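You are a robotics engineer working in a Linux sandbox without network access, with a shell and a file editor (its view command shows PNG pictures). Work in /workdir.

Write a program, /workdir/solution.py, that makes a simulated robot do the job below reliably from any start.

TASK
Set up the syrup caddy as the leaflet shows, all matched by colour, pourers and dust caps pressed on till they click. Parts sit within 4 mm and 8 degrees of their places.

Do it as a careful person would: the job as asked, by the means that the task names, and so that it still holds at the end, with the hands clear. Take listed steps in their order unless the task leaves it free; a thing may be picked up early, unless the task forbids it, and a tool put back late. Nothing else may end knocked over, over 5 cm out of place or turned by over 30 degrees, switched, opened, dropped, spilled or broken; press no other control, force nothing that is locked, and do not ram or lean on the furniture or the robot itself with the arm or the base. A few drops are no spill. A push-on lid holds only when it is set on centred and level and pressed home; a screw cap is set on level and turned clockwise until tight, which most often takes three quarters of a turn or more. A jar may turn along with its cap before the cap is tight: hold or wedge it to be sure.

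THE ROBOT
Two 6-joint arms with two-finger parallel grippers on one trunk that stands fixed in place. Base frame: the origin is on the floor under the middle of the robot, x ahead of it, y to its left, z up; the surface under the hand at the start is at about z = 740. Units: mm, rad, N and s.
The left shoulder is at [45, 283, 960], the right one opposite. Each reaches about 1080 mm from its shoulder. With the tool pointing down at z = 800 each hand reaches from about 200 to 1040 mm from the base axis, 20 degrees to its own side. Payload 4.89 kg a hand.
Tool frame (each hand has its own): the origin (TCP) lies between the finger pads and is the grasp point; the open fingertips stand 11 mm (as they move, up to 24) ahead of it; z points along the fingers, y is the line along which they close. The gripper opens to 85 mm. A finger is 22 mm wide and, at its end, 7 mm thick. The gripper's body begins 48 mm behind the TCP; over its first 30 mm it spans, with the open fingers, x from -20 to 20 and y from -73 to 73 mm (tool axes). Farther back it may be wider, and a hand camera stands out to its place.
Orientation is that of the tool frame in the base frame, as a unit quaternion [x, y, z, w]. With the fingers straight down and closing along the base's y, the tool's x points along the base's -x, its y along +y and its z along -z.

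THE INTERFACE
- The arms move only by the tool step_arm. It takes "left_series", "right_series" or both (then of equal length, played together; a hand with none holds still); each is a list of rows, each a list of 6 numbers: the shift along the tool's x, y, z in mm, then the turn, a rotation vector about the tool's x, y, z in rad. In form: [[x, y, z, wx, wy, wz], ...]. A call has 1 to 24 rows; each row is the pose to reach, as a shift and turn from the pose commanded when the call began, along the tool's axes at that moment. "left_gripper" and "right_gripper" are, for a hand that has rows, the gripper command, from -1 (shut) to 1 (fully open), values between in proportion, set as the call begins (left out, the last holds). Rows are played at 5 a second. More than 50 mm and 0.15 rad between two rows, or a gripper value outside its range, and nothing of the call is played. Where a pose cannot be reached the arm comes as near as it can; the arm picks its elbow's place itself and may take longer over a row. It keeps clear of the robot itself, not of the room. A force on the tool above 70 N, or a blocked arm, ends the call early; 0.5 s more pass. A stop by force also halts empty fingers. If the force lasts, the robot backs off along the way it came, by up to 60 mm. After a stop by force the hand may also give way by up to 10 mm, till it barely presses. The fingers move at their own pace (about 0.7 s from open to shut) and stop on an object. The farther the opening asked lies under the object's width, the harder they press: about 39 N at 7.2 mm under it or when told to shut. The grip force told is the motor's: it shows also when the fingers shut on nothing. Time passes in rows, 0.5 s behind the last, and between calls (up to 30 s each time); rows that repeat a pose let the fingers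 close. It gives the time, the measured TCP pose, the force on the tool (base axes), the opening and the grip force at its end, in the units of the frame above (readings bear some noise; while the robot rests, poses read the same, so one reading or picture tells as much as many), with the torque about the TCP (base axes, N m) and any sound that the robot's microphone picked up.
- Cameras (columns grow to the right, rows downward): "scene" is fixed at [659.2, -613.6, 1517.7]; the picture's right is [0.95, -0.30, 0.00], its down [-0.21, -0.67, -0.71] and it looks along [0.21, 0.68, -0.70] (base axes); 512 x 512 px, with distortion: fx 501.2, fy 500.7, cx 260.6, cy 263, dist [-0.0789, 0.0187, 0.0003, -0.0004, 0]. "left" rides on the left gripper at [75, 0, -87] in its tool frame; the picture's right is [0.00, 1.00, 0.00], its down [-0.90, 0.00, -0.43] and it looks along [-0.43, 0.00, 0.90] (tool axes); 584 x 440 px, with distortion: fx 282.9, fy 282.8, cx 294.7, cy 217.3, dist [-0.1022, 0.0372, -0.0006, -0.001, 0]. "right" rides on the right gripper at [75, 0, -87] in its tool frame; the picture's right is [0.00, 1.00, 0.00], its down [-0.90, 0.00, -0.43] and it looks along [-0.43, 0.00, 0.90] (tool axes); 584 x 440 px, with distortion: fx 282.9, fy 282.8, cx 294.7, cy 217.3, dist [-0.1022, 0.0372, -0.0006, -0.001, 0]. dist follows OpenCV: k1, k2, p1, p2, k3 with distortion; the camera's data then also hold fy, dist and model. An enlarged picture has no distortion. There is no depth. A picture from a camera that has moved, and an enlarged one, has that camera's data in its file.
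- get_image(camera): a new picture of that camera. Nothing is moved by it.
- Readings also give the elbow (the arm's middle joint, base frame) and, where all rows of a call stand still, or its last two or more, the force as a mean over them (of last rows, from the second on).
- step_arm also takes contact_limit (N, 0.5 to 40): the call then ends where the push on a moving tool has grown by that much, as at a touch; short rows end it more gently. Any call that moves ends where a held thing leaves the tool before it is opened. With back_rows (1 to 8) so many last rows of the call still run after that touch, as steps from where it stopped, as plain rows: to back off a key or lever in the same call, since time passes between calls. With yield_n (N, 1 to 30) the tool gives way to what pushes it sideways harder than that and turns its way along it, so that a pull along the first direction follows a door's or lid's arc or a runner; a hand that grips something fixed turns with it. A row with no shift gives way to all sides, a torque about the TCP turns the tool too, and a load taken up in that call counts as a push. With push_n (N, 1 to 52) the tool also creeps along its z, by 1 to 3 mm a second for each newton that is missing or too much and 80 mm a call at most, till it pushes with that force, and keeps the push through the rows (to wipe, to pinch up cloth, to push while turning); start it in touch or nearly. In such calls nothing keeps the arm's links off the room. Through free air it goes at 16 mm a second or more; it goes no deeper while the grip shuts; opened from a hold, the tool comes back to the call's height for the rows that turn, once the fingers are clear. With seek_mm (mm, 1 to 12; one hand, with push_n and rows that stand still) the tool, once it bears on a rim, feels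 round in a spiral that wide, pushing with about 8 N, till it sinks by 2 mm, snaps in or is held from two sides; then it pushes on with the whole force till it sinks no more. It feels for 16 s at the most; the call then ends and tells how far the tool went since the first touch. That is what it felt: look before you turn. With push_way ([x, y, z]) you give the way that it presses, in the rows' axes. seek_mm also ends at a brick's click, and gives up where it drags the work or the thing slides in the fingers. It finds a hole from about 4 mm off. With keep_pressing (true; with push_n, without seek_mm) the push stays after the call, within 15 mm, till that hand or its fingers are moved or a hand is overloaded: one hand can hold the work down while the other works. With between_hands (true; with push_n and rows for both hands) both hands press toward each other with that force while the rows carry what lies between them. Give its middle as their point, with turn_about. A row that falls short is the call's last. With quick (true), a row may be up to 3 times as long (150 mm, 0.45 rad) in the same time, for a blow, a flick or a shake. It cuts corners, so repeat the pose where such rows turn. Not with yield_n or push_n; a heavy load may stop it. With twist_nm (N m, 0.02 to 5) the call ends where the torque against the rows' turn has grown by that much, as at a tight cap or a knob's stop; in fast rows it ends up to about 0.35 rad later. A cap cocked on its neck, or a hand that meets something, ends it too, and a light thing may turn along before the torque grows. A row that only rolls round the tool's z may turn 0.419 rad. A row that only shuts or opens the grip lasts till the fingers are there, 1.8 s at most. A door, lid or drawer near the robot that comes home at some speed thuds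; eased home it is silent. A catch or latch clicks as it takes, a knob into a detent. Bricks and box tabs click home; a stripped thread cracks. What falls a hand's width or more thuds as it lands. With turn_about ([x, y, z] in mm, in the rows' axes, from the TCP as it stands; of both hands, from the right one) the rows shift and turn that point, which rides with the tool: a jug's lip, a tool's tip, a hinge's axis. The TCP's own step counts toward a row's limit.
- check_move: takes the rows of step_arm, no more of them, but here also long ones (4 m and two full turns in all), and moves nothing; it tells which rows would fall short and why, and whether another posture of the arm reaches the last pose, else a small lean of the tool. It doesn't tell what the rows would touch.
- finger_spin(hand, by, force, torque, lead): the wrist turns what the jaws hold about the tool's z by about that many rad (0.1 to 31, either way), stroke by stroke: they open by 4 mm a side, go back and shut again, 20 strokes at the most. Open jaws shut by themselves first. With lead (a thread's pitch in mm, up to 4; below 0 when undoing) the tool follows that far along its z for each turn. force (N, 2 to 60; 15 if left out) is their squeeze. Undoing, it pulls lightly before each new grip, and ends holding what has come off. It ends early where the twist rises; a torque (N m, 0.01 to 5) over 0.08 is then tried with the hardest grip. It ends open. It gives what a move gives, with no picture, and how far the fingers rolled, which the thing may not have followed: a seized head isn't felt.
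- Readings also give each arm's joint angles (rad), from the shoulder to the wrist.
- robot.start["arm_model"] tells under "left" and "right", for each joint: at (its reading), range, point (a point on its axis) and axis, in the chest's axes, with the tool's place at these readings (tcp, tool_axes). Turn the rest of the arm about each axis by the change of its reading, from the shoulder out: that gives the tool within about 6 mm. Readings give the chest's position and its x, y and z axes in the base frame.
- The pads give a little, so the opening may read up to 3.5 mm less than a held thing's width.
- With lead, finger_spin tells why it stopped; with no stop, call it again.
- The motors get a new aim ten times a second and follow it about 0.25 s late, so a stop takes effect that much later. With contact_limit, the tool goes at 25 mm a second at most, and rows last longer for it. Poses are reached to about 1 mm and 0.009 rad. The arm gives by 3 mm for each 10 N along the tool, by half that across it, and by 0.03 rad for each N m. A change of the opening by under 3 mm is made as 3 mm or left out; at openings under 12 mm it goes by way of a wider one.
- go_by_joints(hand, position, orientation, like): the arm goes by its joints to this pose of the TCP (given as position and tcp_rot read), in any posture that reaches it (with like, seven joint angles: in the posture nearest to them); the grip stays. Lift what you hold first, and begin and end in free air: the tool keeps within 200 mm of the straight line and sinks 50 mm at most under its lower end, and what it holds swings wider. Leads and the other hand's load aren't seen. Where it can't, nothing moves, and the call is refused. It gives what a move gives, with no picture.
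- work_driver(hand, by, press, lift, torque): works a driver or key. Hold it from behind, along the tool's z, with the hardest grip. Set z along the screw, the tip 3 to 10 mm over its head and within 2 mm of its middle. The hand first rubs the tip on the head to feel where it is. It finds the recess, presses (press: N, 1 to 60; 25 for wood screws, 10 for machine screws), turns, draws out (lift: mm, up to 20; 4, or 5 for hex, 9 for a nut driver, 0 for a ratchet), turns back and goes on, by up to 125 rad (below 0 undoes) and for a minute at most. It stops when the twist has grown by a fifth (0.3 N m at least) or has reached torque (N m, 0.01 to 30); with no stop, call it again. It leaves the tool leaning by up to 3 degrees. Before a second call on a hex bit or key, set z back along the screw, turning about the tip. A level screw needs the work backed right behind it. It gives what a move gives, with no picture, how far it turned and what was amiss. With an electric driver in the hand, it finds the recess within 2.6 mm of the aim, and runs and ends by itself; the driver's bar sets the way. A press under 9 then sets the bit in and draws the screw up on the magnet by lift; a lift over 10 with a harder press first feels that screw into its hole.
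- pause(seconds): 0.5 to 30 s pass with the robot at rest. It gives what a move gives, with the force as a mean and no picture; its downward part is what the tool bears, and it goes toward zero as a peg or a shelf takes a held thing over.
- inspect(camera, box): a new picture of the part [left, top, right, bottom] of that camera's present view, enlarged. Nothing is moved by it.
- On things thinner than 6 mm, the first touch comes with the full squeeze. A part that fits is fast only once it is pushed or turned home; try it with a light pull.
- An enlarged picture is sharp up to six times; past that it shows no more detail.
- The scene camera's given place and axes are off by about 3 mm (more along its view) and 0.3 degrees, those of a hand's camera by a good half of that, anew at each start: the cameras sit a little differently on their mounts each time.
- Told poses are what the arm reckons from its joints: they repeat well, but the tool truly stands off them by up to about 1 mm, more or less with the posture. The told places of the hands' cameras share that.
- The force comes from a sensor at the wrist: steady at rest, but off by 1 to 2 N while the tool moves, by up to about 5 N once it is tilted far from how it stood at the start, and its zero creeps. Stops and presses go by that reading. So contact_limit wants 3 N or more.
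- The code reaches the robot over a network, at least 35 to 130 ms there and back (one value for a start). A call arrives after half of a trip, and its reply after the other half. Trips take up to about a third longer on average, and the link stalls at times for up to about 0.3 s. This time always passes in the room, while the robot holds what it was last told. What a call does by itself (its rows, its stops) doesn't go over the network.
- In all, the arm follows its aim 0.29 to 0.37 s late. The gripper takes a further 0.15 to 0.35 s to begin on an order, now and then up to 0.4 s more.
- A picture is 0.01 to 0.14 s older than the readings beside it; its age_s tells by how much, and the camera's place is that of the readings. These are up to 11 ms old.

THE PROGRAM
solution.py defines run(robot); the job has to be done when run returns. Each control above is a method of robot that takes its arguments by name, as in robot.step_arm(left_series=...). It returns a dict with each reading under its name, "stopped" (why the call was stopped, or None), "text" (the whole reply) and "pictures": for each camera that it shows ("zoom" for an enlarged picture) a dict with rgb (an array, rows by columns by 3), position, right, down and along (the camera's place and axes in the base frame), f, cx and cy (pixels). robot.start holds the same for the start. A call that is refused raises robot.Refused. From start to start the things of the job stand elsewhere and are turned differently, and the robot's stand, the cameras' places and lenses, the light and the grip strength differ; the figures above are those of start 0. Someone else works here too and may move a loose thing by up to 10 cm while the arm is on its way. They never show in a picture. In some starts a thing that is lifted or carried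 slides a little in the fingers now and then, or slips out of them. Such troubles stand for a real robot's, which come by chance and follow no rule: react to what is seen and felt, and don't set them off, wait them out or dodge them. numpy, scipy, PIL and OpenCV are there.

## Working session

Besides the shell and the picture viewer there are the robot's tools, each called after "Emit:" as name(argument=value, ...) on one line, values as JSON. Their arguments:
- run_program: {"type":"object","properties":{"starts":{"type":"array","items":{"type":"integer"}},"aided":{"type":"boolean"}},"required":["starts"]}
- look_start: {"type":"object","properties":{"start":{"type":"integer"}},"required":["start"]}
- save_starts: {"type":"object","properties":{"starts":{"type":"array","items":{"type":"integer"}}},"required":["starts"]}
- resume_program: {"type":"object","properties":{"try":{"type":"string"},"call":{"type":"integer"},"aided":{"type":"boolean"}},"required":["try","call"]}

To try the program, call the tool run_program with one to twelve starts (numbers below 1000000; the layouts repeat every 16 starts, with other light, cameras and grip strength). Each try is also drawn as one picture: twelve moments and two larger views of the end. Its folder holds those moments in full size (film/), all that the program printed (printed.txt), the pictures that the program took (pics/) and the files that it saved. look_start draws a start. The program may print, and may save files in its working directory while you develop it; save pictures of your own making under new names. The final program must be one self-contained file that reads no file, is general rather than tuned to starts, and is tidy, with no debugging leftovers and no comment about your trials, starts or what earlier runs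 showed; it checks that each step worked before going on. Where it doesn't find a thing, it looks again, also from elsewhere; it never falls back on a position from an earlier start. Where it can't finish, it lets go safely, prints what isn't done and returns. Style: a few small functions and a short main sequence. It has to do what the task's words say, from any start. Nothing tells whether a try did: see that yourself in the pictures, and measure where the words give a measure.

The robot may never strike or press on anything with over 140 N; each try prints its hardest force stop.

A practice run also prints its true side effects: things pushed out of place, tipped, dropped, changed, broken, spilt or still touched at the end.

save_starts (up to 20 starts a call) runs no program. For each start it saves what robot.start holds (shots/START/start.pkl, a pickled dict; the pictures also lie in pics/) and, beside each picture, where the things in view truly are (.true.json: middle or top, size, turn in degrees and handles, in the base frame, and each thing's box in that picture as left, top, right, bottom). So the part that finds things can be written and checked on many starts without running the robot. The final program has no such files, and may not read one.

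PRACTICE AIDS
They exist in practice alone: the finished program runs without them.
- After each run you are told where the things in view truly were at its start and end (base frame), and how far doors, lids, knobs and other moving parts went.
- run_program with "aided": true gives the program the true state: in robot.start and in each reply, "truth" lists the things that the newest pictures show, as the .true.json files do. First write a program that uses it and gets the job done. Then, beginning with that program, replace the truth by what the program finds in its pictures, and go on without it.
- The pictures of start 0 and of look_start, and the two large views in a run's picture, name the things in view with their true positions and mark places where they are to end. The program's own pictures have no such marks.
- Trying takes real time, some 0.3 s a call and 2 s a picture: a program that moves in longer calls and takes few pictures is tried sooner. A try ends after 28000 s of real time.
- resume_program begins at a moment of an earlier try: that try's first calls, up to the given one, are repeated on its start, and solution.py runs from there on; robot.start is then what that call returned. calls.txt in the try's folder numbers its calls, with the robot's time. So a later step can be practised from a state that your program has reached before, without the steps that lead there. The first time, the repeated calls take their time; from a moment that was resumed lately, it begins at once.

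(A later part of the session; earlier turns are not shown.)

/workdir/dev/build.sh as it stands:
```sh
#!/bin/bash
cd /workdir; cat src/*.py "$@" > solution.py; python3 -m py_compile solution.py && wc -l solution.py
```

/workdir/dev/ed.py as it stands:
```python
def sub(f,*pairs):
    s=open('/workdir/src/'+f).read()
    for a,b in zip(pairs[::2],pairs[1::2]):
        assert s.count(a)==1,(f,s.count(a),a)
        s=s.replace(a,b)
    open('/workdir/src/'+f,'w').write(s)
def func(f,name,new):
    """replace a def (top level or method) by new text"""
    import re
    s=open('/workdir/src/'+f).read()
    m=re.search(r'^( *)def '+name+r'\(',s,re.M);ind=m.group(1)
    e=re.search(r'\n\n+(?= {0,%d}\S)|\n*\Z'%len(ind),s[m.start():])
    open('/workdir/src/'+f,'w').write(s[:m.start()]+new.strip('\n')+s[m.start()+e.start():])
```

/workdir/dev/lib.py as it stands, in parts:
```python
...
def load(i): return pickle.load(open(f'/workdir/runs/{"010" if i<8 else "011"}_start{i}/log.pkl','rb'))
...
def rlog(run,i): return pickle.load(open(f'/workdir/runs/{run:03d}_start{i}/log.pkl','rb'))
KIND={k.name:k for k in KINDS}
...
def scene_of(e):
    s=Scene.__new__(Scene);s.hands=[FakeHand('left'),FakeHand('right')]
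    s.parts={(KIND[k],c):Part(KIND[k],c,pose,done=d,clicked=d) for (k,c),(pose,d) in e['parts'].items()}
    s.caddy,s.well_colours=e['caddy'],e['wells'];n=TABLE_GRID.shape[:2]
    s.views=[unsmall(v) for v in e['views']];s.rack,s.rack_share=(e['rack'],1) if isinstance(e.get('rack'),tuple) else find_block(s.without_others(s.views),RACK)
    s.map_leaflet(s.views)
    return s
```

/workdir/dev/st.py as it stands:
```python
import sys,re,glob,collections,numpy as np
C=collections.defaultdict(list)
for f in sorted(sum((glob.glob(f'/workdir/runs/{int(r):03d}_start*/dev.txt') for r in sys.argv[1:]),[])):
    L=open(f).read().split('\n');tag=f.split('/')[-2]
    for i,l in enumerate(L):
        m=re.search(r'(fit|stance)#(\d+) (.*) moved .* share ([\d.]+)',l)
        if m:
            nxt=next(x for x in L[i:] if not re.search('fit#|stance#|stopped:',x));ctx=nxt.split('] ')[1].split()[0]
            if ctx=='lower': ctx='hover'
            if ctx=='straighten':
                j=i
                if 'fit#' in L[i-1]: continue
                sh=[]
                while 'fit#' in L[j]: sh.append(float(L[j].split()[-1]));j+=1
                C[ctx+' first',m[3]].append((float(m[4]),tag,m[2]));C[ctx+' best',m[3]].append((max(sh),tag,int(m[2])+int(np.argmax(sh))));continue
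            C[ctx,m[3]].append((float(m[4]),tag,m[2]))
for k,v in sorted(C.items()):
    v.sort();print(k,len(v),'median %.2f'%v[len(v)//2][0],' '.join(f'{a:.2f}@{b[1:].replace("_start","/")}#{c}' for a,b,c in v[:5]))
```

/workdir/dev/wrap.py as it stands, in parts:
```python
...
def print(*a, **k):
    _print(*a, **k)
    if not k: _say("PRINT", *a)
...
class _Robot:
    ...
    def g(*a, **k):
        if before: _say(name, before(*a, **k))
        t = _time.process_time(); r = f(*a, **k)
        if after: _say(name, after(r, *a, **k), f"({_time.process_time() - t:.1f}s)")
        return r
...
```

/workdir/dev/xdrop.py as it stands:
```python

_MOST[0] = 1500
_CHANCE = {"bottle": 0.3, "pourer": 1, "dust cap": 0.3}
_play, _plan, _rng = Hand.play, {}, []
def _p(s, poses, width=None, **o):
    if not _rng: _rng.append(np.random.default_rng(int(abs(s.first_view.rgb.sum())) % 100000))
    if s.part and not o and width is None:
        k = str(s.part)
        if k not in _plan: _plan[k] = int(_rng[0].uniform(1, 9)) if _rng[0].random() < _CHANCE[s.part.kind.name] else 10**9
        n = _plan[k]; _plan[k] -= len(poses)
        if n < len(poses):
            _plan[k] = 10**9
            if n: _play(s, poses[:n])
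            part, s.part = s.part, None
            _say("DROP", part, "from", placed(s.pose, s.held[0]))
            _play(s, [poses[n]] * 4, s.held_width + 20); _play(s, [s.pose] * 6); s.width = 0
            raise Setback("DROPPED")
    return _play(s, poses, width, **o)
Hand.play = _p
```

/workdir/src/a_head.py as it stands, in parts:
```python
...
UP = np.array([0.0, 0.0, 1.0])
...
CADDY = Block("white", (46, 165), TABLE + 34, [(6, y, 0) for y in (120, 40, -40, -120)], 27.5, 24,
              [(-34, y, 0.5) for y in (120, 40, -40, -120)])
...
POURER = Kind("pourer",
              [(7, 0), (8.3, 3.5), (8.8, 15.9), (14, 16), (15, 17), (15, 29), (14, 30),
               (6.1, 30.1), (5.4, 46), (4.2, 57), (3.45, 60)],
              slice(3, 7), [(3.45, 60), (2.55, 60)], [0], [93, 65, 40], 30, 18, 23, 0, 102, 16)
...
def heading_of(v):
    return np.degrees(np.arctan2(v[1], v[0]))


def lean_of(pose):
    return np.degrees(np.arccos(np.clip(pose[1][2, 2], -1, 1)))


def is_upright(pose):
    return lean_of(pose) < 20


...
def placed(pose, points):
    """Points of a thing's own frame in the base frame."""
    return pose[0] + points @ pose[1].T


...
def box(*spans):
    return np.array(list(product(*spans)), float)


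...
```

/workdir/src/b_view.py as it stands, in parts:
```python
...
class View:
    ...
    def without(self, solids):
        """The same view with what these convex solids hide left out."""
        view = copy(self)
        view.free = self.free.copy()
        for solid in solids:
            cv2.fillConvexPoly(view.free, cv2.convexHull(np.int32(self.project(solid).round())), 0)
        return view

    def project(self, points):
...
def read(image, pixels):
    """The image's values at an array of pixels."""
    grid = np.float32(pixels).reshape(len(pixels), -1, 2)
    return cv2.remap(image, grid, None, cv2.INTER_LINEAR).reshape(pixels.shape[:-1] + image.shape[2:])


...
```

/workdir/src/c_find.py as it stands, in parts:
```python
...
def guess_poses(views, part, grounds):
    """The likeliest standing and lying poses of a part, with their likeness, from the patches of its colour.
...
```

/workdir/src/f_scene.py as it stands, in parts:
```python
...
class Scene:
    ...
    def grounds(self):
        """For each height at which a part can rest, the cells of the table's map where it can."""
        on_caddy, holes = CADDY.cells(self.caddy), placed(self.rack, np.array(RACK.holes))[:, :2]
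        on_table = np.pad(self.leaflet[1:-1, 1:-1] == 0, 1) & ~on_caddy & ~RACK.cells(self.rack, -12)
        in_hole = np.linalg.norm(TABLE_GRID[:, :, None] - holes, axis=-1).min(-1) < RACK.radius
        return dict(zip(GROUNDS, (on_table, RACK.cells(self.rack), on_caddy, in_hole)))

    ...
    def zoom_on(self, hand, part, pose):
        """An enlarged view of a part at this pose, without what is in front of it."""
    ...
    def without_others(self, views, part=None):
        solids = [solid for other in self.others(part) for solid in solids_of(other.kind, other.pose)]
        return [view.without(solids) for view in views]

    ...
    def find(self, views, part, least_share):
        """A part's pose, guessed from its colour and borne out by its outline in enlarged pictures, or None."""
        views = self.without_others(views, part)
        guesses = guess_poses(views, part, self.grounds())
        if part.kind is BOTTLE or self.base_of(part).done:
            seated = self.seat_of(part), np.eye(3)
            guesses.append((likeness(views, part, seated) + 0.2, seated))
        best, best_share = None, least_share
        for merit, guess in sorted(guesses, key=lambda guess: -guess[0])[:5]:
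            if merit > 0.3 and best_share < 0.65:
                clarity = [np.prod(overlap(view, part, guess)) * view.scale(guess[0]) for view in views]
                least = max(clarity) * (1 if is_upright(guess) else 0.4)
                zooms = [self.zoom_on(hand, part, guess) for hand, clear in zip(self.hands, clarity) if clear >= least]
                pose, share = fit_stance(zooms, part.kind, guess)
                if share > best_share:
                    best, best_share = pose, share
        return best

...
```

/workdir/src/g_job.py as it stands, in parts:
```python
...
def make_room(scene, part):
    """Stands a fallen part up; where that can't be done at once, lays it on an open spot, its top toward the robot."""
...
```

```bash
cd /workdir && cat > dev/t30.py <<'E'
exec(open('/workdir/dev/lib.py').read())
from multiprocessing import Pool
NM={"bottle": "syrup bottle", "pourer": "pourer", "dust cap": "dust cap"}
def check(s,e,part,views):
    t=e['T'][part.colour+' '+NM[part.kind.name]];c=np.array(t['centre'])
    v=s.without_others(views,part)
    G=sorted(guess_poses(v,part,s.grounds()),key=lambda g:-g[0])[:4]
    err=[placed(g,part.kind.height/2*UP)-c for m,g in G]
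    ok=[np.linalg.norm(x[:2])<8 and abs(x[2])<3 and (is_upright(g)==(t['tilt']<20)) for x,(m,g) in zip(err,G)]
    gap=G[0][0]-G[1][0] if len(G)>1 else 1
    if not ok or not ok[0] or gap<0.08:
        return f"   {part} true {c} tilt {t['tilt']}: "+' | '.join(f"{m:.2f} {x.round()} {lean_of(g):.0f}{'*' if o else ''}" for x,(m,g),o in zip(err,G,ok))
def one(d):
    L=[e for e in pickle.load(open(d+'/log.pkl','rb')) if e['tag']=='map'];out=[d];seen=set()
    for i,e in enumerate(L):
        todo=[]
        for (k,c),(pose,done) in e['parts'].items():
            t=e['T'].get(c+' '+NM[k])
            if t and (pose is None) and (k,c,*np.round(np.array(t['centre'])/5)) not in seen and not (k=='bottle' and i==0): seen.add((k,c,*np.round(np.array(t['centre'])/5)));todo.append((k,c))
        if not todo: continue
        s=scene_of(e);tags=placed(s.caddy, np.vstack([tag + box((-9, 9), (-30, 30), [0]) for tag in CADDY.tags]));views=[v.without([tags]) for v in s.views]
        t0=time.time()
        for k,c in todo:
            r=check(s,e,s.parts[KIND[k],c],views)
            if r: out.append(f'{i}'+r)
        if i==0: out[0]+=f' {time.time()-t0:.1f}s'
    return '\n'.join(out)
cv2.setNumThreads(1)
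with Pool(2) as p: print('\n'.join(p.map(one,sorted(glob.glob(sys.argv[1])))))
E
time python3 dev/t30.py 'runs/024_start*'
```

```text
runs/024_start41 3.1s
0   the purple pourer true [ 929. -254.  776.] tilt 0: 0.68 [-187.  133.  -21.] 93 | 0.64 [-188.  135.  -21.] 93 | 0.64 [-196.  135.   -6.] 0 | 0.63 [-164.  597.   -6.] 0
0   the blue pourer true [ 918. -311.  776.] tilt 0: 0.69 [-183.  293.  -21.] 93 | 0.64 [-60. 661.  -6.] 0 | 0.60 [-192.  293.   -6.] 0 | 0.59 [ 1. -1.  0.] 0*
6   the red pourer true [ 864. -112.  754.] tilt 93: 0.66 [ 3. -2.  1.] 93* | 0.58 [ 8. -2. 16.] 0
7   the yellow pourer true [1396.  349.   14.] tilt 93: 0.24 [-129.   16.  756.] 0 | 0.11 [-129.   16.  741.] 93 | 0.06 [-481. -559.  763.] 93
9   the purple pourer true [ 916. -245.  792.] tilt 0: 0.69 [2. 0. 0.] 0* | 0.68 [  9.  -6. -16.] 0 | 0.67 [ -3.  -2. -15.] 93 | 0.63 [ 10.   2. -15.] 93
11   the blue pourer true [ 797. -266.  759.] tilt 65: 0.75 [15. -1. -4.] 93 | 0.67 [ 5.  2. 11.] 0
runs/024_start42 2.9s
0   the purple pourer true [ 917. -220.  776.] tilt 0: 0.67 [-144.  136.  -21.] 93 | 0.67 [-152.  137.   -6.] 0 | 0.65 [-0. -0.  0.] 0* | 0.60 [-40. 588.  -6.] 0
0   the blue pourer true [ 914. -278.  776.] tilt 0: 0.69 [-67. 214.  -6.] 0 | 0.68 [-57. 215. -21.] 93 | 0.66 [-62. 206. -21.] 93 | 0.66 [ 91. 624.  -6.] 0
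0   the yellow pourer true [ 920. -163.  776.] tilt 0: 0.73 [-81.  -8.  -6.] 0 | 0.72 [ 2. -1.  0.] 0* | 0.72 [-9.  4.  1.] 93 | 0.70 [-4.  2. 16.] 0
4   the yellow bottle true [836. 343. 765.] tilt 91: 0.78 [ 0. -1.  1.] 91* | 0.71 [ -5. -20.  34.] 0 | 0.69 [ 3. 10.  1.] 91 | 0.11 [  67. -502.   34.] 0
10   the red pourer true [930.  32. 754.] tilt 93: 0.71 [ 1. -0.  1.] 93* | 0.65 [ 1. -7. 16.] 0 | 0.20 [-179. -290.   16.] 0 | 0.19 [-172. -285.    1.] 93
11   the yellow pourer true [ 889. -138.  763.] tilt 55: 0.70 [-9.  0.  7.] 0 | 0.67 [-13.  -3.  -8.] 93
12   the purple pourer true [ 824. -220.  754.] tilt 93: 0.59 [ 0. -1.  1.] 93* | 0.56 [ 5.  2. 16.] 0 | 0.17 [155. 595.  16.] 0 | 0.15 [112. 547.  16.] 0
13   the blue pourer true [ 729. -380.  754.] tilt 93: 0.55 [-1. -1.  1.] 93* | 0.53 [ 3. -3. 16.] 0 | 0.32 [114. 325.   1.] 93 | 0.32 [121. 320.   1.] 93
18   the purple pourer true [ 697. -171.  759.] tilt 65: 0.76 [-3. -5. 11.] 0 | 0.72 [ -3. -15.  -4.] 93 | 0.71 [-1. -2. -4.] 93 | 0.17 [286. 549.  11.] 0
19   the blue pourer true [ 686. -343.  754.] tilt 93: 0.37 [  3. -11.   1.] 93 | 0.37 [ 6. -2. 16.] 0 | 0.30 [159. 286.   1.] 93 | 0.26 [158. 280.  16.] 0
20   the blue pourer true [ 694. -347.  770.] tilt 0: 0.27 [148. 291. -15.] 93 | 0.27 [151. 281.   0.] 0
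runs/024_start43 2.9s
0   the purple pourer true [ 947. -212.  776.] tilt 0: 0.70 [-71.  55. -21.] 93 | 0.69 [-71.  69. -21.] 93 | 0.69 [-75.  63.  -6.] 0 | 0.62 [ 0. -1.  0.] 0*
0   the blue pourer true [ 933. -268.  776.] tilt 0: 0.69 [-72. 173. -21.] 93 | 0.68 [-76. 187. -21.] 93 | 0.67 [-79. 182.  -6.] 0 | 0.66 [ -9. 650.  -6.] 0
0   the yellow pourer true [ 960. -155.  776.] tilt 0: 0.64 [-2. -1.  0.] 0* | 0.61 [-182.  -68.  -21.] 93 | 0.57 [-178.  -59.   -6.] 0 | 0.54 [-131.  571.   -6.] 0
6   the yellow pourer true [ 857. -114.  754.] tilt 93: 0.47 [ 6. -4. 16.] 0 | 0.41 [ 3. -2.  1.] 93* | 0.40 [ 11. -19.   1.] 93 | 0.30 [ 2. 15. 16.] 0
7   the purple pourer true [ 825. -278.  754.] tilt 93: 0.59 [ 1. 12.  1.] 93 | 0.56 [-2.  8. 16.] 0 | 0.23 [ 48. 128.  16.] 0 | 0.22 [ 54. 136.   1.] 93
8   the blue pourer true [ 843. -234.  754.] tilt 93: 0.54 [ 2. -3.  1.] 93* | 0.51 [ 6.  1. 16.] 0 | 0.30 [  4. 145.   1.] 93 | 0.28 [  6. 158.   1.] 93
10   the yellow pourer true [682. -80. 754.] tilt 93: 0.46 [1. 0. 1.] 93* | 0.45 [10. -2. 16.] 0 | 0.39 [ 17. -11.   1.] 93
11   the yellow pourer true [694. -75. 770.] tilt 0: 0.32 [-6.  2.  0.] 0* | 0.31 [  3.   0. -15.] 93 | 0.29 [ -1. -11. -15.] 93 | 0.28 [  5.  -5. -15.] 93
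13   the blue pourer true [ 686. -269.  754.] tilt 93: 0.64 [9. 9. 1.] 93 | 0.56 [ 3.  8. 16.] 0 | 0.30 [165. 194.   1.] 93 | 0.30 [158. 180.   1.] 93
runs/024_start44 2.8s
0   the purple pourer true [ 965. -234.  776.] tilt 0: 0.68 [-156.  158.  -21.] 93 | 0.68 [-165.  158.   -6.] 0 | 0.64 [2. 0. 0.] 0* | 0.59 [-7.  6. 16.] 0
0   the blue pourer true [ 964. -292.  776.] tilt 0: 0.70 [-212.  260.  -21.] 93 | 0.64 [-64. 647.  -6.] 0 | 0.63 [-223.  259.   -6.] 0 | 0.62 [ 1. -1.  0.] 0*
0   the yellow pourer true [ 966. -176.  776.] tilt 0: 0.77 [ 3. -0.  0.] 0* | 0.73 [-93.  50. -21.] 93 | 0.72 [-95.  51. -21.] 93 | 0.71 [-101.   47.   -6.] 0
6   the red pourer true [1148.  -94.  754.] tilt 93: 0.63 [-3. 14.  1.] 93 | 0.62 [0. 0. 1.] 93* | 0.58 [-8.  9. 16.] 0
7   the yellow pourer true [ 830. -295.  754.] tilt 93: 0.62 [-11.   4.   1.] 93 | 0.60 [-7.  6. 16.] 0 | 0.20 [408. 661.  16.] 0 | 0.16 [422. 669.   1.] 93
12   the blue pourer true [ 879. -246.  754.] tilt 93: 0.57 [ 3. -4. 16.] 0 | 0.55 [-1.  1.  1.] 93*
13   the yellow pourer true [ 694. -278.  754.] tilt 93: 0.71 [2. 0. 1.] 93* | 0.70 [15. -1.  1.] 93 | 0.59 [ 7.  3. 16.] 0 | 0.21 [543. 643.  16.] 0
18   the blue pourer true [ 867. -352.  754.] tilt 93: 0.54 [-5.  6. 16.] 0 | 0.51 [-7.  4.  1.] 93 | 0.18 [112. 525.  16.] 0 | 0.09 [112. 532.   1.] 93
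runs/024_start45 2.8s
0   the purple pourer true [ 927. -216.  776.] tilt 0: 0.67 [-153.   76.   -6.] 0 | 0.64 [-156.   69.  -21.] 93 | 0.63 [ 1. -1.  0.] 0* | 0.62 [-144.   77.  -21.] 93
0   the blue pourer true [ 914. -272.  776.] tilt 0: 0.68 [-151.  238.  -21.] 93 | 0.68 [-151.  233.  -21.] 93 | 0.67 [ 58. 608.  -6.] 0 | 0.63 [-160.  237.   -6.] 0
0   the yellow pourer true [ 940. -159.  776.] tilt 0: 0.73 [ 2. -1.  0.] 0* | 0.68 [-158.  -53.   -6.] 0 | 0.68 [-6.  2. 16.] 0 | 0.68 [-150.  -54.  -21.] 93
7   the red pourer true [ 829. -158.  754.] tilt 93: 0.68 [ 1. -1.  1.] 93* | 0.66 [10.  7.  1.] 93 | 0.58 [ 4.  5. 16.] 0
8   the yellow pourer true [ 874. -153.  754.] tilt 93: 0.60 [-6.  9.  1.] 93 | 0.59 [-6.  7. 16.] 0 | 0.55 [-8.  4.  1.] 93
9   the purple pourer true [ 875. -175.  754.] tilt 93: 0.56 [-4. -0. 16.] 0 | 0.56 [ -5. -11.   1.] 93 | 0.56 [ -7. -11.   1.] 93 | 0.23 [-99.  33.  16.] 0
10   the blue pourer true [ 824. -215.  754.] tilt 93: 0.57 [ 1. -3.  1.] 93* | 0.54 [ 4.  0. 16.] 0
12   the red pourer true [ 692. -112.  754.] tilt 93: 0.66 [-0. -1.  1.] 93* | 0.64 [ 2. 12.  1.] 93 | 0.61 [ 0.  8. 16.] 0 | 0.45 [147. -65.   1.] 93
16   the blue pourer true [ 681. -252.  754.] tilt 93: 0.59 [ 5. 11.  1.] 93 | 0.56 [ 1.  9. 16.] 0
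runs/024_start46 2.9s
0   the purple pourer true [ 935. -232.  776.] tilt 0: 0.66 [-195.  104.  -21.] 93 | 0.65 [1. 0. 0.] 0* | 0.65 [-203.  107.   -6.] 0 | 0.59 [-7.  5. 16.] 0
0   the blue pourer true [ 938. -290.  776.] tilt 0: 0.70 [-125.  270.  -21.] 93 | 0.67 [-135.  268.   -6.] 0 | 0.64 [ 1. -3.  0.] 0* | 0.61 [ 13. 687.  -6.] 0
0   the yellow pourer true [ 932. -174.  776.] tilt 0: 0.75 [ 1. -1.  0.] 0* | 0.73 [-9.  3.  1.] 93 | 0.71 [-102.   17.   -6.] 0 | 0.70 [-96.  20. -21.] 93
6   the yellow pourer true [ 933. -175.  776.] tilt 0: 0.74 [ 1. -2.  0.] 0* | 0.70 [-10.   3.   1.] 93 | 0.70 [-7.  2. 16.] 0 | 0.18 [245. 553.  -6.] 0
7   the purple pourer true [ 897. -277.  754.] tilt 93: 0.57 [-4.  6. 16.] 0 | 0.56 [-1. 10.  1.] 93 | 0.18 [109. 668.  16.] 0 | 0.08 [117. 681.   1.] 93
15   the blue pourer true [ 933. -267.  792.] tilt 0: 0.69 [-0.  0.  0.] 0* | 0.61 [  2.   3. -15.] 93 | 0.59 [ 11.  -6. -15.] 93 | 0.44 [ 12.  -5. -37.] 93
real	0m53.095s
user	1m38.380s
sys	0m0.833s
```

```bash
cd /workdir && python3 - <<'E'
exec(open('dev/ed.py').read())
sub('f_scene.py','''                least = max(clarity) * (1 if is_upright(guess) else 0.4)
                zooms = [self.zoom_on(hand, part, guess) for hand, clear in zip(self.hands, clarity) if clear >= least]
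''','''                hands = [hand for hand, clear in zip(self.hands, clarity) if clear >= 0.4 * max(clarity)]
                zooms = [self.zoom_on(hand, part, guess) for hand in hands]
''')
E
cat > dev/t25.py <<'E'
exec(open('/workdir/dev/lib.py').read())
for st,col in ((42,'yellow'),(45,'yellow'),(45,'purple'),(46,'purple')):
    L=[e for e in rlog(24,st) if e['tag']=='map'];last=None
    for i,e in enumerate(L):
        p=e['parts']['pourer',col][0]
        if p and not is_upright(p) and (last is None or np.linalg.norm(p[0]-last)>5) and p[0][0]>800:
            last=p[0];s=scene_of(e);t=time.time();m=make_room(s,s.parts[POURER,col])
            print(st,col,i,placed(p,30*UP),lean_of(p),heading_of(p[1][:,2]),'->',round(m.ease,2),m.hand and m.hand.name,m.pick,m.place,round(time.time()-t,1))
E
python3 dev/t25.py
```

```text
42 yellow 12 [ 887.25 -139.23  764.3 ] 55.24388185624485 3.0742866680080687 -> 0.0 right [ 881.5  -139.54  774.02    3.07    0.  ] [ 681.37 -155.74  770.82   -9.     55.24] 0.8
45 yellow 9 [ 872.93 -154.28  754.66] 93.67596895073592 -52.17811947401043 -> 0.4 right [ 871.8  -154.25  766.83  202.82    5.  ] [ 691.18 -113.81  767.08    5.      5.  ] 0.5
45 yellow 10 [ 896.95 -123.98  754.88] 92.65522608499441 -54.40506422207789 -> 0.2 right [ 890.81 -115.41  768.45  -54.41   15.  ] [ 693.18  -99.02  768.5  -101.     15.  ] 0.4
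45 purple 10 [ 873.14 -176.01  755.96] 92.83135587413997 57.187438403599764 -> 0.6 right [ 867.63 -178.48  768.1   192.19   -5.  ] [ 690.58 -198.29  767.08  -45.     -5.  ] 0.6
46 purple 8 [ 896.02 -277.24  755.27] 92.13508706543392 -74.20362738810478 -> 0.4 right [ 894.97 -276.8   767.4   180.8     5.  ] [ 699.67 -241.16  767.08   -4.      5.  ] 0.4
```

```bash
cd /workdir && dev/build.sh dev/wrap.py dev/xdrop.py
```

```text
1382 solution.py
```

Emit:
run_program(starts=[41,42,43,45,46], aided=true)

```text
start 41: the program ran to its end; ended at 1080 s after 609 calls; force stops 0; side effects: none; picture: runs/025_start41/film.png
truly, at the start (base frame, mm): marble syrup caddy middle [869.0, 136.0, 757.0], turned -102.0 degrees; purple syrup bottle middle [770.0, 366.0, 799.0], turned -98.0 degrees; red syrup bottle middle [1024.0, 441.0, 799.0], turned -88.0 degrees; blue syrup bottle middle [873.0, 369.0, 799.0], turned -65.0 degrees; yellow syrup bottle middle [860.0, 480.0, 799.0], turned -80.0 degrees; purple pourer middle [929.0, -254.0, 776.0], turned -101.0 degrees; purple dust cap middle [735.0, -123.0, 759.0], turned -120.0 degrees; red pourer middle [950.0, -140.0, 776.0], turned -101.0 degrees; red dust cap middle [783.0, -205.0, 759.0], turned -56.0 degrees; blue pourer middle [918.0, -311.0, 776.0], turned -101.0 degrees; blue dust cap middle [729.0, -20.0, 759.0], turned -98.0 degrees; yellow pourer middle [940.0, -197.0, 776.0], turned -101.0 degrees; yellow dust cap middle [830.0, -110.0, 759.0], turned -65.0 degrees
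truly, at the end (base frame, mm): marble syrup caddy middle [869.0, 136.0, 757.0], turned -102.0 degrees; purple syrup bottle middle [900.0, 251.0, 809.0], turned -102.0 degrees; red syrup bottle middle [884.0, 172.0, 809.0], turned -104.0 degrees; blue syrup bottle middle [866.0, 94.0, 809.0], turned -102.0 degrees; yellow syrup bottle middle [850.0, 18.0, 809.0], turned -103.0 degrees; purple pourer middle [900.0, 251.0, 882.0], turned -62.0 degrees; purple dust cap middle [900.0, 251.0, 901.0], turned -126.0 degrees; red pourer middle [884.0, 172.0, 882.0], turned 170.0 degrees; red dust cap middle [884.0, 172.0, 901.0], turned -61.0 degrees; blue pourer middle [866.0, 94.0, 882.0], turned 110.0 degrees; blue dust cap middle [866.0, 94.0, 901.0], turned -108.0 degrees; yellow pourer middle [850.0, 18.0, 882.0], turned 76.0 degrees; yellow dust cap middle [850.0, 18.0, 901.0], turned -78.0 degrees; beech pourer rest middle [934.0, -226.0, 751.0], turned -100.0 degrees
the blue bottle: DROPPED
the red pourer: DROPPED
the yellow pourer: DROPPED
the purple pourer: DROPPED
the blue pourer: DROPPED
the yellow dust cap: DROPPED
The caddy is set up.

start 42: the program ran to its end; ended at 1166 s after 650 calls; force stops 0; side effects: none; picture: runs/025_start42/film.png
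truly, at the start (base frame, mm): marble syrup caddy middle [852.0, 138.0, 757.0], turned -113.0 degrees; purple syrup bottle middle [861.0, 359.0, 799.0], turned -114.0 degrees; red syrup bottle middle [990.0, 443.0, 799.0], turned -73.0 degrees; blue syrup bottle middle [1025.0, 362.0, 799.0], turned -72.0 degrees; yellow syrup bottle middle [877.0, 487.0, 799.0], turned -53.0 degrees; purple pourer middle [917.0, -220.0, 776.0], turned -93.0 degrees; purple dust cap middle [767.0, -85.0, 759.0], turned -124.0 degrees; red pourer middle [924.0, -105.0, 776.0], turned -93.0 degrees; red dust cap middle [753.0, -260.0, 759.0], turned -101.0 degrees; blue pourer middle [914.0, -278.0, 776.0], turned -93.0 degrees; blue dust cap middle [852.0, -66.0, 759.0], turned -72.0 degrees; yellow pourer middle [920.0, -163.0, 776.0], turned -93.0 degrees; yellow dust cap middle [842.0, -174.0, 759.0], turned -116.0 degrees
truly, at the end (base frame, mm): marble syrup caddy middle [852.0, 138.0, 757.0], turned -113.0 degrees; purple syrup bottle middle [905.0, 245.0, 809.0], turned -113.0 degrees; red syrup bottle middle [874.0, 171.0, 809.0], turned -113.0 degrees; blue syrup bottle middle [842.0, 100.0, 809.0], turned -113.0 degrees; yellow syrup bottle middle [811.0, 24.0, 809.0], turned -113.0 degrees; purple pourer middle [905.0, 245.0, 882.0], turned -45.0 degrees; purple dust cap middle [905.0, 245.0, 901.0], turned -133.0 degrees; red pourer middle [874.0, 171.0, 882.0], turned -100.0 degrees; red dust cap middle [874.0, 171.0, 901.0], turned -89.0 degrees; blue pourer middle [842.0, 100.0, 882.0], turned 53.0 degrees; blue dust cap middle [842.0, 100.0, 901.0], turned -99.0 degrees; yellow pourer middle [811.0, 24.0, 882.0], turned -102.0 degrees; yellow dust cap middle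 [811.0, 24.0, 901.0], turned -104.0 degrees; beech pourer rest middle [918.0, -192.0, 751.0], turned -94.0 degrees
the blue bottle: DROPPED
the yellow bottle: DROPPED
the red pourer: DROPPED
the yellow pourer: DROPPED
the purple pourer: DROPPED
the blue pourer: DROPPED
the red dust cap: DROPPED
The caddy is set up.

start 43: the program ran to its end; ended at 1196 s after 626 calls; force stops 0; side effects: none; picture: runs/025_start43/film.png
truly, at the start (base frame, mm): marble syrup caddy middle [927.0, 138.0, 757.0], turned -104.0 degrees; purple syrup bottle middle [747.0, 262.0, 799.0], turned -58.0 degrees; red syrup bottle middle [1056.0, 458.0, 799.0], turned -122.0 degrees; blue syrup bottle middle [940.0, 403.0, 799.0], turned -73.0 degrees; yellow syrup bottle middle [805.0, 402.0, 799.0], turned -69.0 degrees; purple pourer middle [947.0, -212.0, 776.0], turned -103.0 degrees; purple dust cap middle [875.0, -150.0, 759.0], turned -75.0 degrees; red pourer middle [974.0, -99.0, 776.0], turned -103.0 degrees; red dust cap middle [753.0, -158.0, 759.0], turned -98.0 degrees; blue pourer middle [933.0, -268.0, 776.0], turned -103.0 degrees; blue dust cap middle [857.0, -88.0, 759.0], turned -104.0 degrees; yellow pourer middle [960.0, -155.0, 776.0], turned -103.0 degrees; yellow dust cap middle [786.0, -221.0, 759.0], turned -120.0 degrees
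truly, at the end (base frame, mm): marble syrup caddy middle [927.0, 138.0, 757.0], turned -104.0 degrees; purple syrup bottle middle [962.0, 253.0, 809.0], turned -103.0 degrees; red syrup bottle middle [942.0, 175.0, 809.0], turned -104.0 degrees; blue syrup bottle middle [923.0, 97.0, 809.0], turned -105.0 degrees; yellow syrup bottle middle [905.0, 20.0, 809.0], turned -105.0 degrees; purple pourer middle [962.0, 253.0, 882.0], turned 112.0 degrees; purple dust cap middle [962.0, 253.0, 901.0], turned -60.0 degrees; red pourer middle [942.0, 175.0, 882.0], turned 95.0 degrees; red dust cap middle [942.0, 175.0, 901.0], turned -80.0 degrees; blue pourer middle [923.0, 97.0, 882.0], turned 14.0 degrees; blue dust cap middle [923.0, 97.0, 901.0], turned -118.0 degrees; yellow pourer middle [905.0, 20.0, 882.0], turned 110.0 degrees; yellow dust cap middle [905.0, 20.0, 901.0], turned -108.0 degrees
the red pourer: DROPPED
the yellow pourer: DROPPED
the purple pourer: DROPPED
the blue pourer: DROPPED
The caddy is set up.

start 45: the program ran to its end; ended at 1012 s after 563 calls; force stops 0; side effects: none; picture: runs/025_start45/film.png
truly, at the start (base frame, mm): marble syrup caddy middle [891.0, 129.0, 757.0], turned -81.0 degrees; purple syrup bottle middle [766.0, 321.0, 799.0], turned -89.0 degrees; red syrup bottle middle [948.0, 473.0, 799.0], turned -77.0 degrees; blue syrup bottle middle [992.0, 353.0, 799.0], turned -64.0 degrees; yellow syrup bottle middle [843.0, 446.0, 799.0], turned -54.0 degrees; purple pourer middle [927.0, -216.0, 776.0], turned -103.0 degrees; purple dust cap middle [777.0, -143.0, 759.0], turned -88.0 degrees; red pourer middle [953.0, -103.0, 776.0], turned -103.0 degrees; red dust cap middle [854.0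, -175.0, 759.0], turned -96.0 degrees; blue pourer middle [914.0, -272.0, 776.0], turned -103.0 degrees; blue dust cap middle [757.0, -36.0, 759.0], turned -90.0 degrees; yellow pourer middle [940.0, -159.0, 776.0], turned -103.0 degrees; yellow dust cap middle [785.0, -216.0, 759.0], turned -68.0 degrees; beech pourer rest middle [933.0, -188.0, 751.0], turned -103.0 degrees
truly, at the end (base frame, mm): marble syrup caddy middle [891.0, 129.0, 757.0], turned -81.0 degrees; purple syrup bottle middle [879.0, 247.0, 809.0], turned -82.0 degrees; red syrup bottle middle [891.0, 169.0, 809.0], turned -81.0 degrees; blue syrup bottle middle [904.0, 90.0, 809.0], turned -83.0 degrees; yellow syrup bottle middle [915.0, 11.0, 809.0], turned -83.0 degrees; purple pourer middle [879.0, 247.0, 882.0], turned -61.0 degrees; purple dust cap middle [879.0, 247.0, 901.0], turned -97.0 degrees; red pourer middle [891.0, 169.0, 882.0], turned 77.0 degrees; red dust cap middle [891.0, 169.0, 901.0], turned -94.0 degrees; blue pourer middle [904.0, 90.0, 882.0], turned -83.0 degrees; blue dust cap middle [904.0, 90.0, 901.0], turned -103.0 degrees; yellow pourer middle [915.0, 11.0, 882.0], turned -106.0 degrees; yellow dust cap middle [915.0, 11.0, 901.0], turned -63.0 degrees; beech pourer rest middle [933.0, -188.0, 751.0], turned -104.0 degrees
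the purple bottle: DROPPED
the red pourer: DROPPED
the yellow pourer: DROPPED
the purple pourer: DROPPED
the blue pourer: it slipped in the fingers
the red dust cap: DROPPED
the red dust cap: it isn't where it was seen
The caddy is set up.

start 46: the program ran to its end; ended at 973 s after 556 calls; force stops 0; side effects: none; picture: runs/025_start46/film.png
truly, at the start (base frame, mm): marble syrup caddy middle [919.0, 143.0, 757.0], turned -87.0 degrees; purple syrup bottle middle [800.0, 260.0, 799.0], turned -125.0 degrees; red syrup bottle middle [1052.0, 418.0, 799.0], turned -101.0 degrees; blue syrup bottle middle [925.0, 368.0, 799.0], turned -101.0 degrees; yellow syrup bottle middle [824.0, 411.0, 799.0], turned -70.0 degrees; purple pourer middle [935.0, -232.0, 776.0], turned -87.0 degrees; purple dust cap middle [733.0, -127.0, 759.0], turned -81.0 degrees; red pourer middle [930.0, -116.0, 776.0], turned -87.0 degrees; red dust cap middle [813.0, -252.0, 759.0], turned -95.0 degrees; blue pourer middle [938.0, -290.0, 776.0], turned -87.0 degrees; blue dust cap middle [806.0, -23.0, 759.0], turned -103.0 degrees; yellow pourer middle [932.0, -174.0, 776.0], turned -87.0 degrees; yellow dust cap middle [833.0, -159.0, 759.0], turned -103.0 degrees
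truly, at the end (base frame, mm): marble syrup caddy middle [919.0, 143.0, 757.0], turned -87.0 degrees; purple syrup bottle middle [917.0, 264.0, 809.0], turned -86.0 degrees; red syrup bottle middle [922.0, 184.0, 809.0], turned -87.0 degrees; blue syrup bottle middle [927.0, 105.0, 809.0], turned -86.0 degrees; yellow syrup bottle middle [933.0, 25.0, 809.0], turned -87.0 degrees; purple pourer middle [917.0, 264.0, 882.0], turned -46.0 degrees; purple dust cap middle [917.0, 264.0, 901.0], turned -52.0 degrees; red pourer middle [922.0, 184.0, 882.0], turned -78.0 degrees; red dust cap middle [922.0, 184.0, 901.0], turned -99.0 degrees; blue pourer middle [845.0, -253.0, 754.0], turned -83.0 degrees; blue dust cap middle [806.0, -23.0, 759.0], turned -103.0 degrees; yellow pourer middle [933.0, 25.0, 882.0], turned -73.0 degrees; yellow dust cap middle [933.0, 25.0, 901.0], turned -90.0 degrees; beech pourer rest middle [934.0, -204.0, 751.0], turned -87.0 degrees
the purple bottle: DROPPED
the red pourer: DROPPED
the yellow pourer: DROPPED
the purple pourer: DROPPED
the blue pourer: DROPPED
the blue pourer: no hand can get at it
the blue pourer: no hand can get at it
the blue pourer: no hand can get at it
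the blue pourer: no hand can get at it
the blue pourer: no hand can get at it
the blue pourer: no hand can get at it
the blue pourer: no hand can get at it
the blue pourer: no hand can get at it
the blue pourer: no hand can get at it
the blue pourer: no hand can get at it
the blue pourer: no hand can get at it
the purple dust cap: DROPPED
the red dust cap: the fingers didn't close on it
the red dust cap: the fingers didn't close on it
the red dust cap: DROPPED
Not done: the blue dust cap, the blue pourer
```

```bash
cd /workdir && python3 dev/dr.py 25 && python3 dev/st.py 25 && cat > dev/t25.py <<'E'
exec(open('/workdir/dev/lib.py').read())
L=[e for e in rlog(25,46) if e['tag']=='map']
for i,e in enumerate(L):
    p=e['parts']['pourer','blue'][0]
    if p and not is_upright(p):
        s=scene_of(e);m=make_room(s,s.parts[POURER,'blue']);print(i,e['call'],placed(p,30*UP),heading_of(p[1][:,2]),m.ease, e['T']['red dust cap'])
        v=s.views[1];c=v.project(p[0]).astype(int);im=np.uint8(v.rgb[c[1]-70:c[1]+70,c[0]-100:c[0]+100,::-1]);cv2.imwrite('pics/a.png',cv2.resize(im,None,fx=4,fy=4));break
E
python3 dev/t25.py
```

```text
== 025_start41
  blue bottle 70: drop@864,359,754 > 863,360,799/0 > ins
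  red pourer 207: drop@932,-131,772 > 843,-82,754/93 > set > 690,78,754/92 > set > 701,101,770/0 > ins
  yellow pourer 225: drop@910,-186,772 > 838,-174,754/93 > set > 691,-206,770/0 > ins
  purple pourer 243: drop@916,-250,772 > 912,-247,792/0 > set > 720,84,770/0 > ins
  blue pourer 261: drop@889,-305,776 > None > 795,-280,755/92 > set > 700,-281,770/0 > ins
  yellow dust cap 523: drop@775,-61,753 > 763,-50,759/0 > ins
== 025_start42
  blue bottle 105: drop@924,360,754 > 920,360,799/0 > ins
  yellow bottle 161: drop@853,435,754 > 848,421,799/0 > ins
  red pourer 238: drop@881,-94,792 > 851,-160,755/92 > 832,-164,754/92 > set > 684,-52,755/94 > set > 693,-44,770/0 > ins
  yellow pourer 256: drop@890,-154,782 > 843,-99,755/94 > set > 687,-162,755/93 > set > 692,-158,770/0 > ins
  yellow dust cap 266: (moved) > 831,-182,759/0 > ins
  purple pourer 278: drop@922,-207,772 > 927,-197,792/0 > set > 945,8,770/0 > ins
  blue pourer 296: drop@877,-257,772 > 790,-274,755/93 > set > None > 691,-346,770/0 > ins
  red dust cap 615: drop@748,-202,754 > 748,-193,759/0 > ins
== 025_start43
  red pourer 190: drop@954,-94,819 > 852,-117,754/93 > 836,-109,753/93 > None > 838,-112,755/92 > set > 700,-84,755/93 > set > 699,-55,770/0 > ins
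  yellow pourer 208: drop@940,-136,772 > 894,-95,754/93 > set > 682,-236,756/93 > set > 693,-246,770/0 > ins
  purple pourer 232: drop@920,-203,772 > None > 799,-177,756/92 > set > 685,-77,755/93 > set > 699,-72,770/0 > ins
  blue pourer 278: drop@915,-246,772 > 830,-238,754/95 > set > 710,-343,770/0 > ins
== 025_start45
    [267 t=437]     step_arm stopped: stopped in row 3 (right hand): the held thing left the tool; the commanded pose is now the measured one heard: None
    [267 t=437] FOLLOW right from [ 914.6 -270.8  789.2  -74.8   34.4] to [820.7  83.7 925.9   3.   34. ] ended [ 907.3 -266.5  819.2  -73.2   34.2] ease 1 1
  yellow pourer 229: drop@887,-110,761 > 915,-114,765/54 > set > 686,-199,770/0 > ins
  purple bottle 73: drop@778,242,754 > 778,241,799/0 > ins
  red pourer 211: drop@938,-101,812 > 844,-54,755/93 > set > 685,-100,756/93 > set > 690,-105,770/0 > ins
  yellow pourer 229: drop@887,-110,761 > 915,-114,765/54 > set > 686,-199,770/0 > ins
  purple pourer 249: drop@918,-203,772 > 914,-201,792/0 > ins
  blue pourer 267: > 267!it slipped in the fingers > 910,-275,777/0 > ins
  red dust cap 493: drop@813,-79,754 > 808,-72,760/0 > 532!it isn't where it was seen > 814,18,759/0 > ins
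== 025_start46
  purple bottle 72: drop@806,254,754 > 811,249,799/0 > ins
  red pourer 209: drop@918,-109,772 > 913,-106,792/0 > ins
  yellow pourer 227: drop@932,-174,759 > 932,-176,776/0 > ins
  purple pourer 245: drop@868,-212,754 > 879,-159,755/93 > set > 682,-226,755/92 > set > 700,-226,770/0 > ins
  blue pourer 263: drop@915,-270,772 > 1009,91,768/39 ERR[174, 356, 14] > 276!no hand can get at it
  purple dust cap 447: drop@733,-129,755 > 729,-119,759/0 > ins
  red dust cap 520: drop@802,-219,752 > 805,-211,759/0 > ins
  red dust cap 520: drop@802,-219,752 > 805,-211,759/0 > ins
('PRINT', 'dust cap') 1 median 0.02 0.02@25/45#106
('advance', 'dust cap') 19 median 0.86 0.68@25/41#107 0.75@25/41#117 0.79@25/43#130 0.81@25/41#112 0.83@25/46#109
('advance', 'pourer') 19 median 0.64 0.47@25/42#139 0.52@25/41#85 0.52@25/43#110 0.57@25/45#86 0.59@25/46#55
('find', 'bottle') 25 median 0.83 0.73@25/41#1 0.75@25/41#2 0.77@25/45#3 0.77@25/46#2 0.78@25/45#2
('find', 'dust cap') 29 median 0.98 0.78@25/42#48 0.95@25/41#8 0.96@25/42#8 0.96@25/43#8 0.96@25/46#94
('find', 'pourer') 99 median 0.77 0.09@25/43#41 0.11@25/46#49 0.12@25/41#51 0.13@25/41#49 0.13@25/43#48
('hover', 'bottle') 25 median 0.98 0.91@25/45#29 0.92@25/41#23 0.92@25/46#28 0.95@25/43#30 0.97@25/42#20
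('hover', 'dust cap') 26 median 0.85 0.46@25/43#112 0.72@25/41#101 0.77@25/41#114 0.80@25/41#104 0.80@25/45#88
('hover', 'pourer') 62 median 0.87 0.52@25/45#54 0.73@25/43#94 0.75@25/43#89 0.76@25/41#69 0.78@25/41#57
('measure_seat', 'bottle') 19 median 0.78 0.73@25/41#84 0.74@25/43#109 0.75@25/45#80 0.75@25/46#54 0.76@25/41#93
('measure_seat', 'pourer') 19 median 0.92 0.87@25/41#106 0.87@25/45#95 0.87@25/46#97 0.88@25/43#119 0.89@25/41#111
('read_label', 'bottle') 48 median 0.78 0.66@25/41#35 0.67@25/41#30 0.67@25/45#21 0.67@25/45#31 0.67@25/45#36
('straighten best', 'bottle') 20 median 0.95 0.86@25/41#24 0.86@25/46#29 0.87@25/41#19 0.89@25/41#34 0.89@25/45#30
('straighten best', 'dust cap') 19 median 0.90 0.79@25/42#152 0.81@25/45#89 0.82@25/45#102 0.83@25/43#118 0.84@25/46#96
('straighten best', 'pourer') 34 median 0.88 0.65@25/42#119 0.69@25/42#65 0.73@25/45#61 0.77@25/42#98 0.80@25/45#84
('straighten first', 'bottle') 20 median 0.95 0.86@25/41#24 0.86@25/46#29 0.87@25/41#19 0.89@25/41#34 0.89@25/45#30
('straighten first', 'dust cap') 19 median 0.90 0.79@25/42#152 0.81@25/45#89 0.82@25/45#102 0.83@25/43#118 0.84@25/46#96
('straighten first', 'pourer') 34 median 0.88 0.58@25/42#117 0.66@25/45#55 0.69@25/42#65 0.77@25/42#98 0.80@25/45#84
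10 278 [1009.12   91.18  767.73] 124.59134248739883 -inf {'name': 'red dust cap', 'centre': [813.0, -252.0, 759.0], 'size': [23.0, 23.0, 38.0], 'yaw': -95.0, 'tilt': 0, 'foot_top_z': [740.0, 778.0]}
```

View /workdir/pics/a.png

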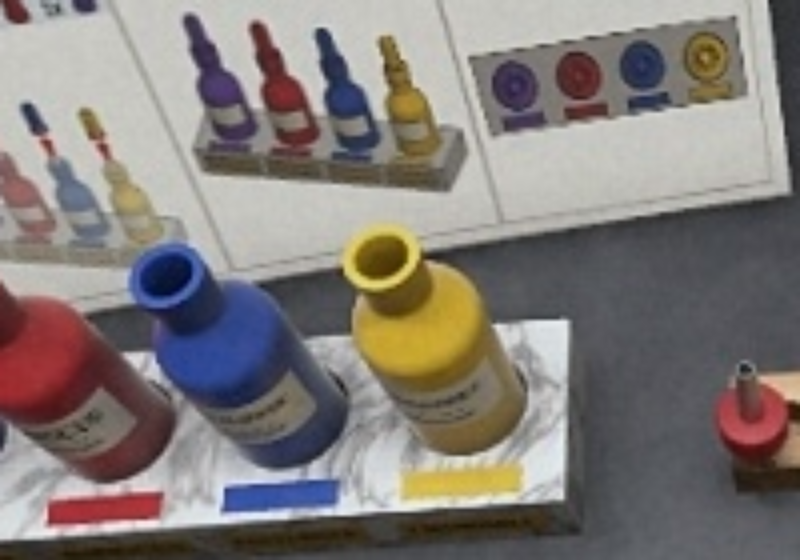

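```bash
cd /workdir && grep -n -A32 "DROP the blue pourer" runs/025_start46/dev.txt | cut -c1-200; cat dev/sf.py
```

```text
175:[263 t=420] DROP the blue pourer from [ 914.9 -269.7  772.4]
176-[265 t=423] PRINT the blue pourer: DROPPED
177-[265 t=423] free_hand 
178-[265 t=423] free_hand 
179-[273 t=432]    stance#48 pourer moved [-2.3  5.5 -1.7] lean 90.8 share 0.32
180-[275 t=432]    stance#49 pourer moved [ 3.1  1.8 -0.7] lean 0.0 share 0.11
181-[276 t=432]    stance#50 pourer moved [ 14.6  17.5 -12.2] lean 38.7 share 0.80
182-[276 t=432] find the blue pourer [1009.1   91.2  767.7] lean 38.7 err [174.1 356.2  13.7] yaw -87.0 (7.1s)
183-[276 t=432] survey  (7.7s)
184-[276 t=432] advance ---- the blue pourer
185-[276 t=432] plan_move the blue pourer to [700.  75. 740.] ease -inf None None None (0.0s)
186-[276 t=432] plan_move the blue pourer to [700.  50. 740.] ease -inf None None None (0.0s)
187-[276 t=432] plan_move the blue pourer to [700.  75. 740.] ease -inf None None None (0.3s)
188-[276 t=432] plan_move the blue pourer to [700.  50. 740.] ease -inf None None None (0.3s)
189-[276 t=432] PRINT the blue pourer: no hand can get at it
190-[276 t=432] free_hand 
191-[276 t=432] free_hand 
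192-[278 t=432] survey  (0.7s)
193-[278 t=432] advance ---- the red pourer
194-[278 t=432] plan_move the red pourer to [923.  186.2 852.1] ease 1.00 left [ 909.9 -105.5  805.2    0.    40. ] [919.6 185.7 895.3   9.   40. ] (0.3s)
195-[282 t=451]    stance#52 pourer moved [-0.   0.2 -0.4] lean 0.0 share 0.82
196-[284 t=456] lower left -0.6 (0.0s)
197-[285 t=458] pick_up the red pourer w 29.6 [ 913.3 -105.3  791.5] lean 0.0 err [-0.7 -0.3 -0.5] yaw -87.0 (0.1s)
198-[285 t=458] insert 
199-[285 t=458] plan_route 22 rows, z 797..815 (0.3s)
200-[288 t=466]    fit#53 pourer moved [-0.  -0.4 -0.6] lean 0.4 share 0.81
201-[288 t=466] straighten 40.30 from 39.88 [838.8 176.1 911.5] lean 0.4 err [-0.2 -0.9 -0.5] yaw -78.0 (0.1s)
202-[289 t=466]    fit#54 bottle moved [-1.1 -3.   0. ] lean 0.0 share 0.75
203-[289 t=466] measure_seat [921.9 183.2 852.1] (0.1s)
204-[293 t=473] lower left 1.9 (0.0s)
205-[293 t=473] press_home 
206-[294 t=476] press 24 {} z [918.2 183.2 895.3] (0.0s)
207-[295 t=478]     step_arm stopped: None heard: snap
exec(open('/workdir/dev/lib.py').read())
ims=[]
for a in sys.argv[1:]:
    r,rest=a.split('/');s,i=rest.split('#');ims.append(showfit(rlog(int(r),int(s))[int(i)],a))
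cols=min(len(ims),3 if len(ims)<7 else 4)
sheet(ims,cols,{1:1.5,2:1,3:.75,4:.6}[cols])
```

```bash
cd /workdir && python3 dev/sf.py 25/46#48 25/46#50 25/42#139 25/41#85 25/43#112 25/45#54 25/45#106 25/43#41
```

```text
(no output)
```

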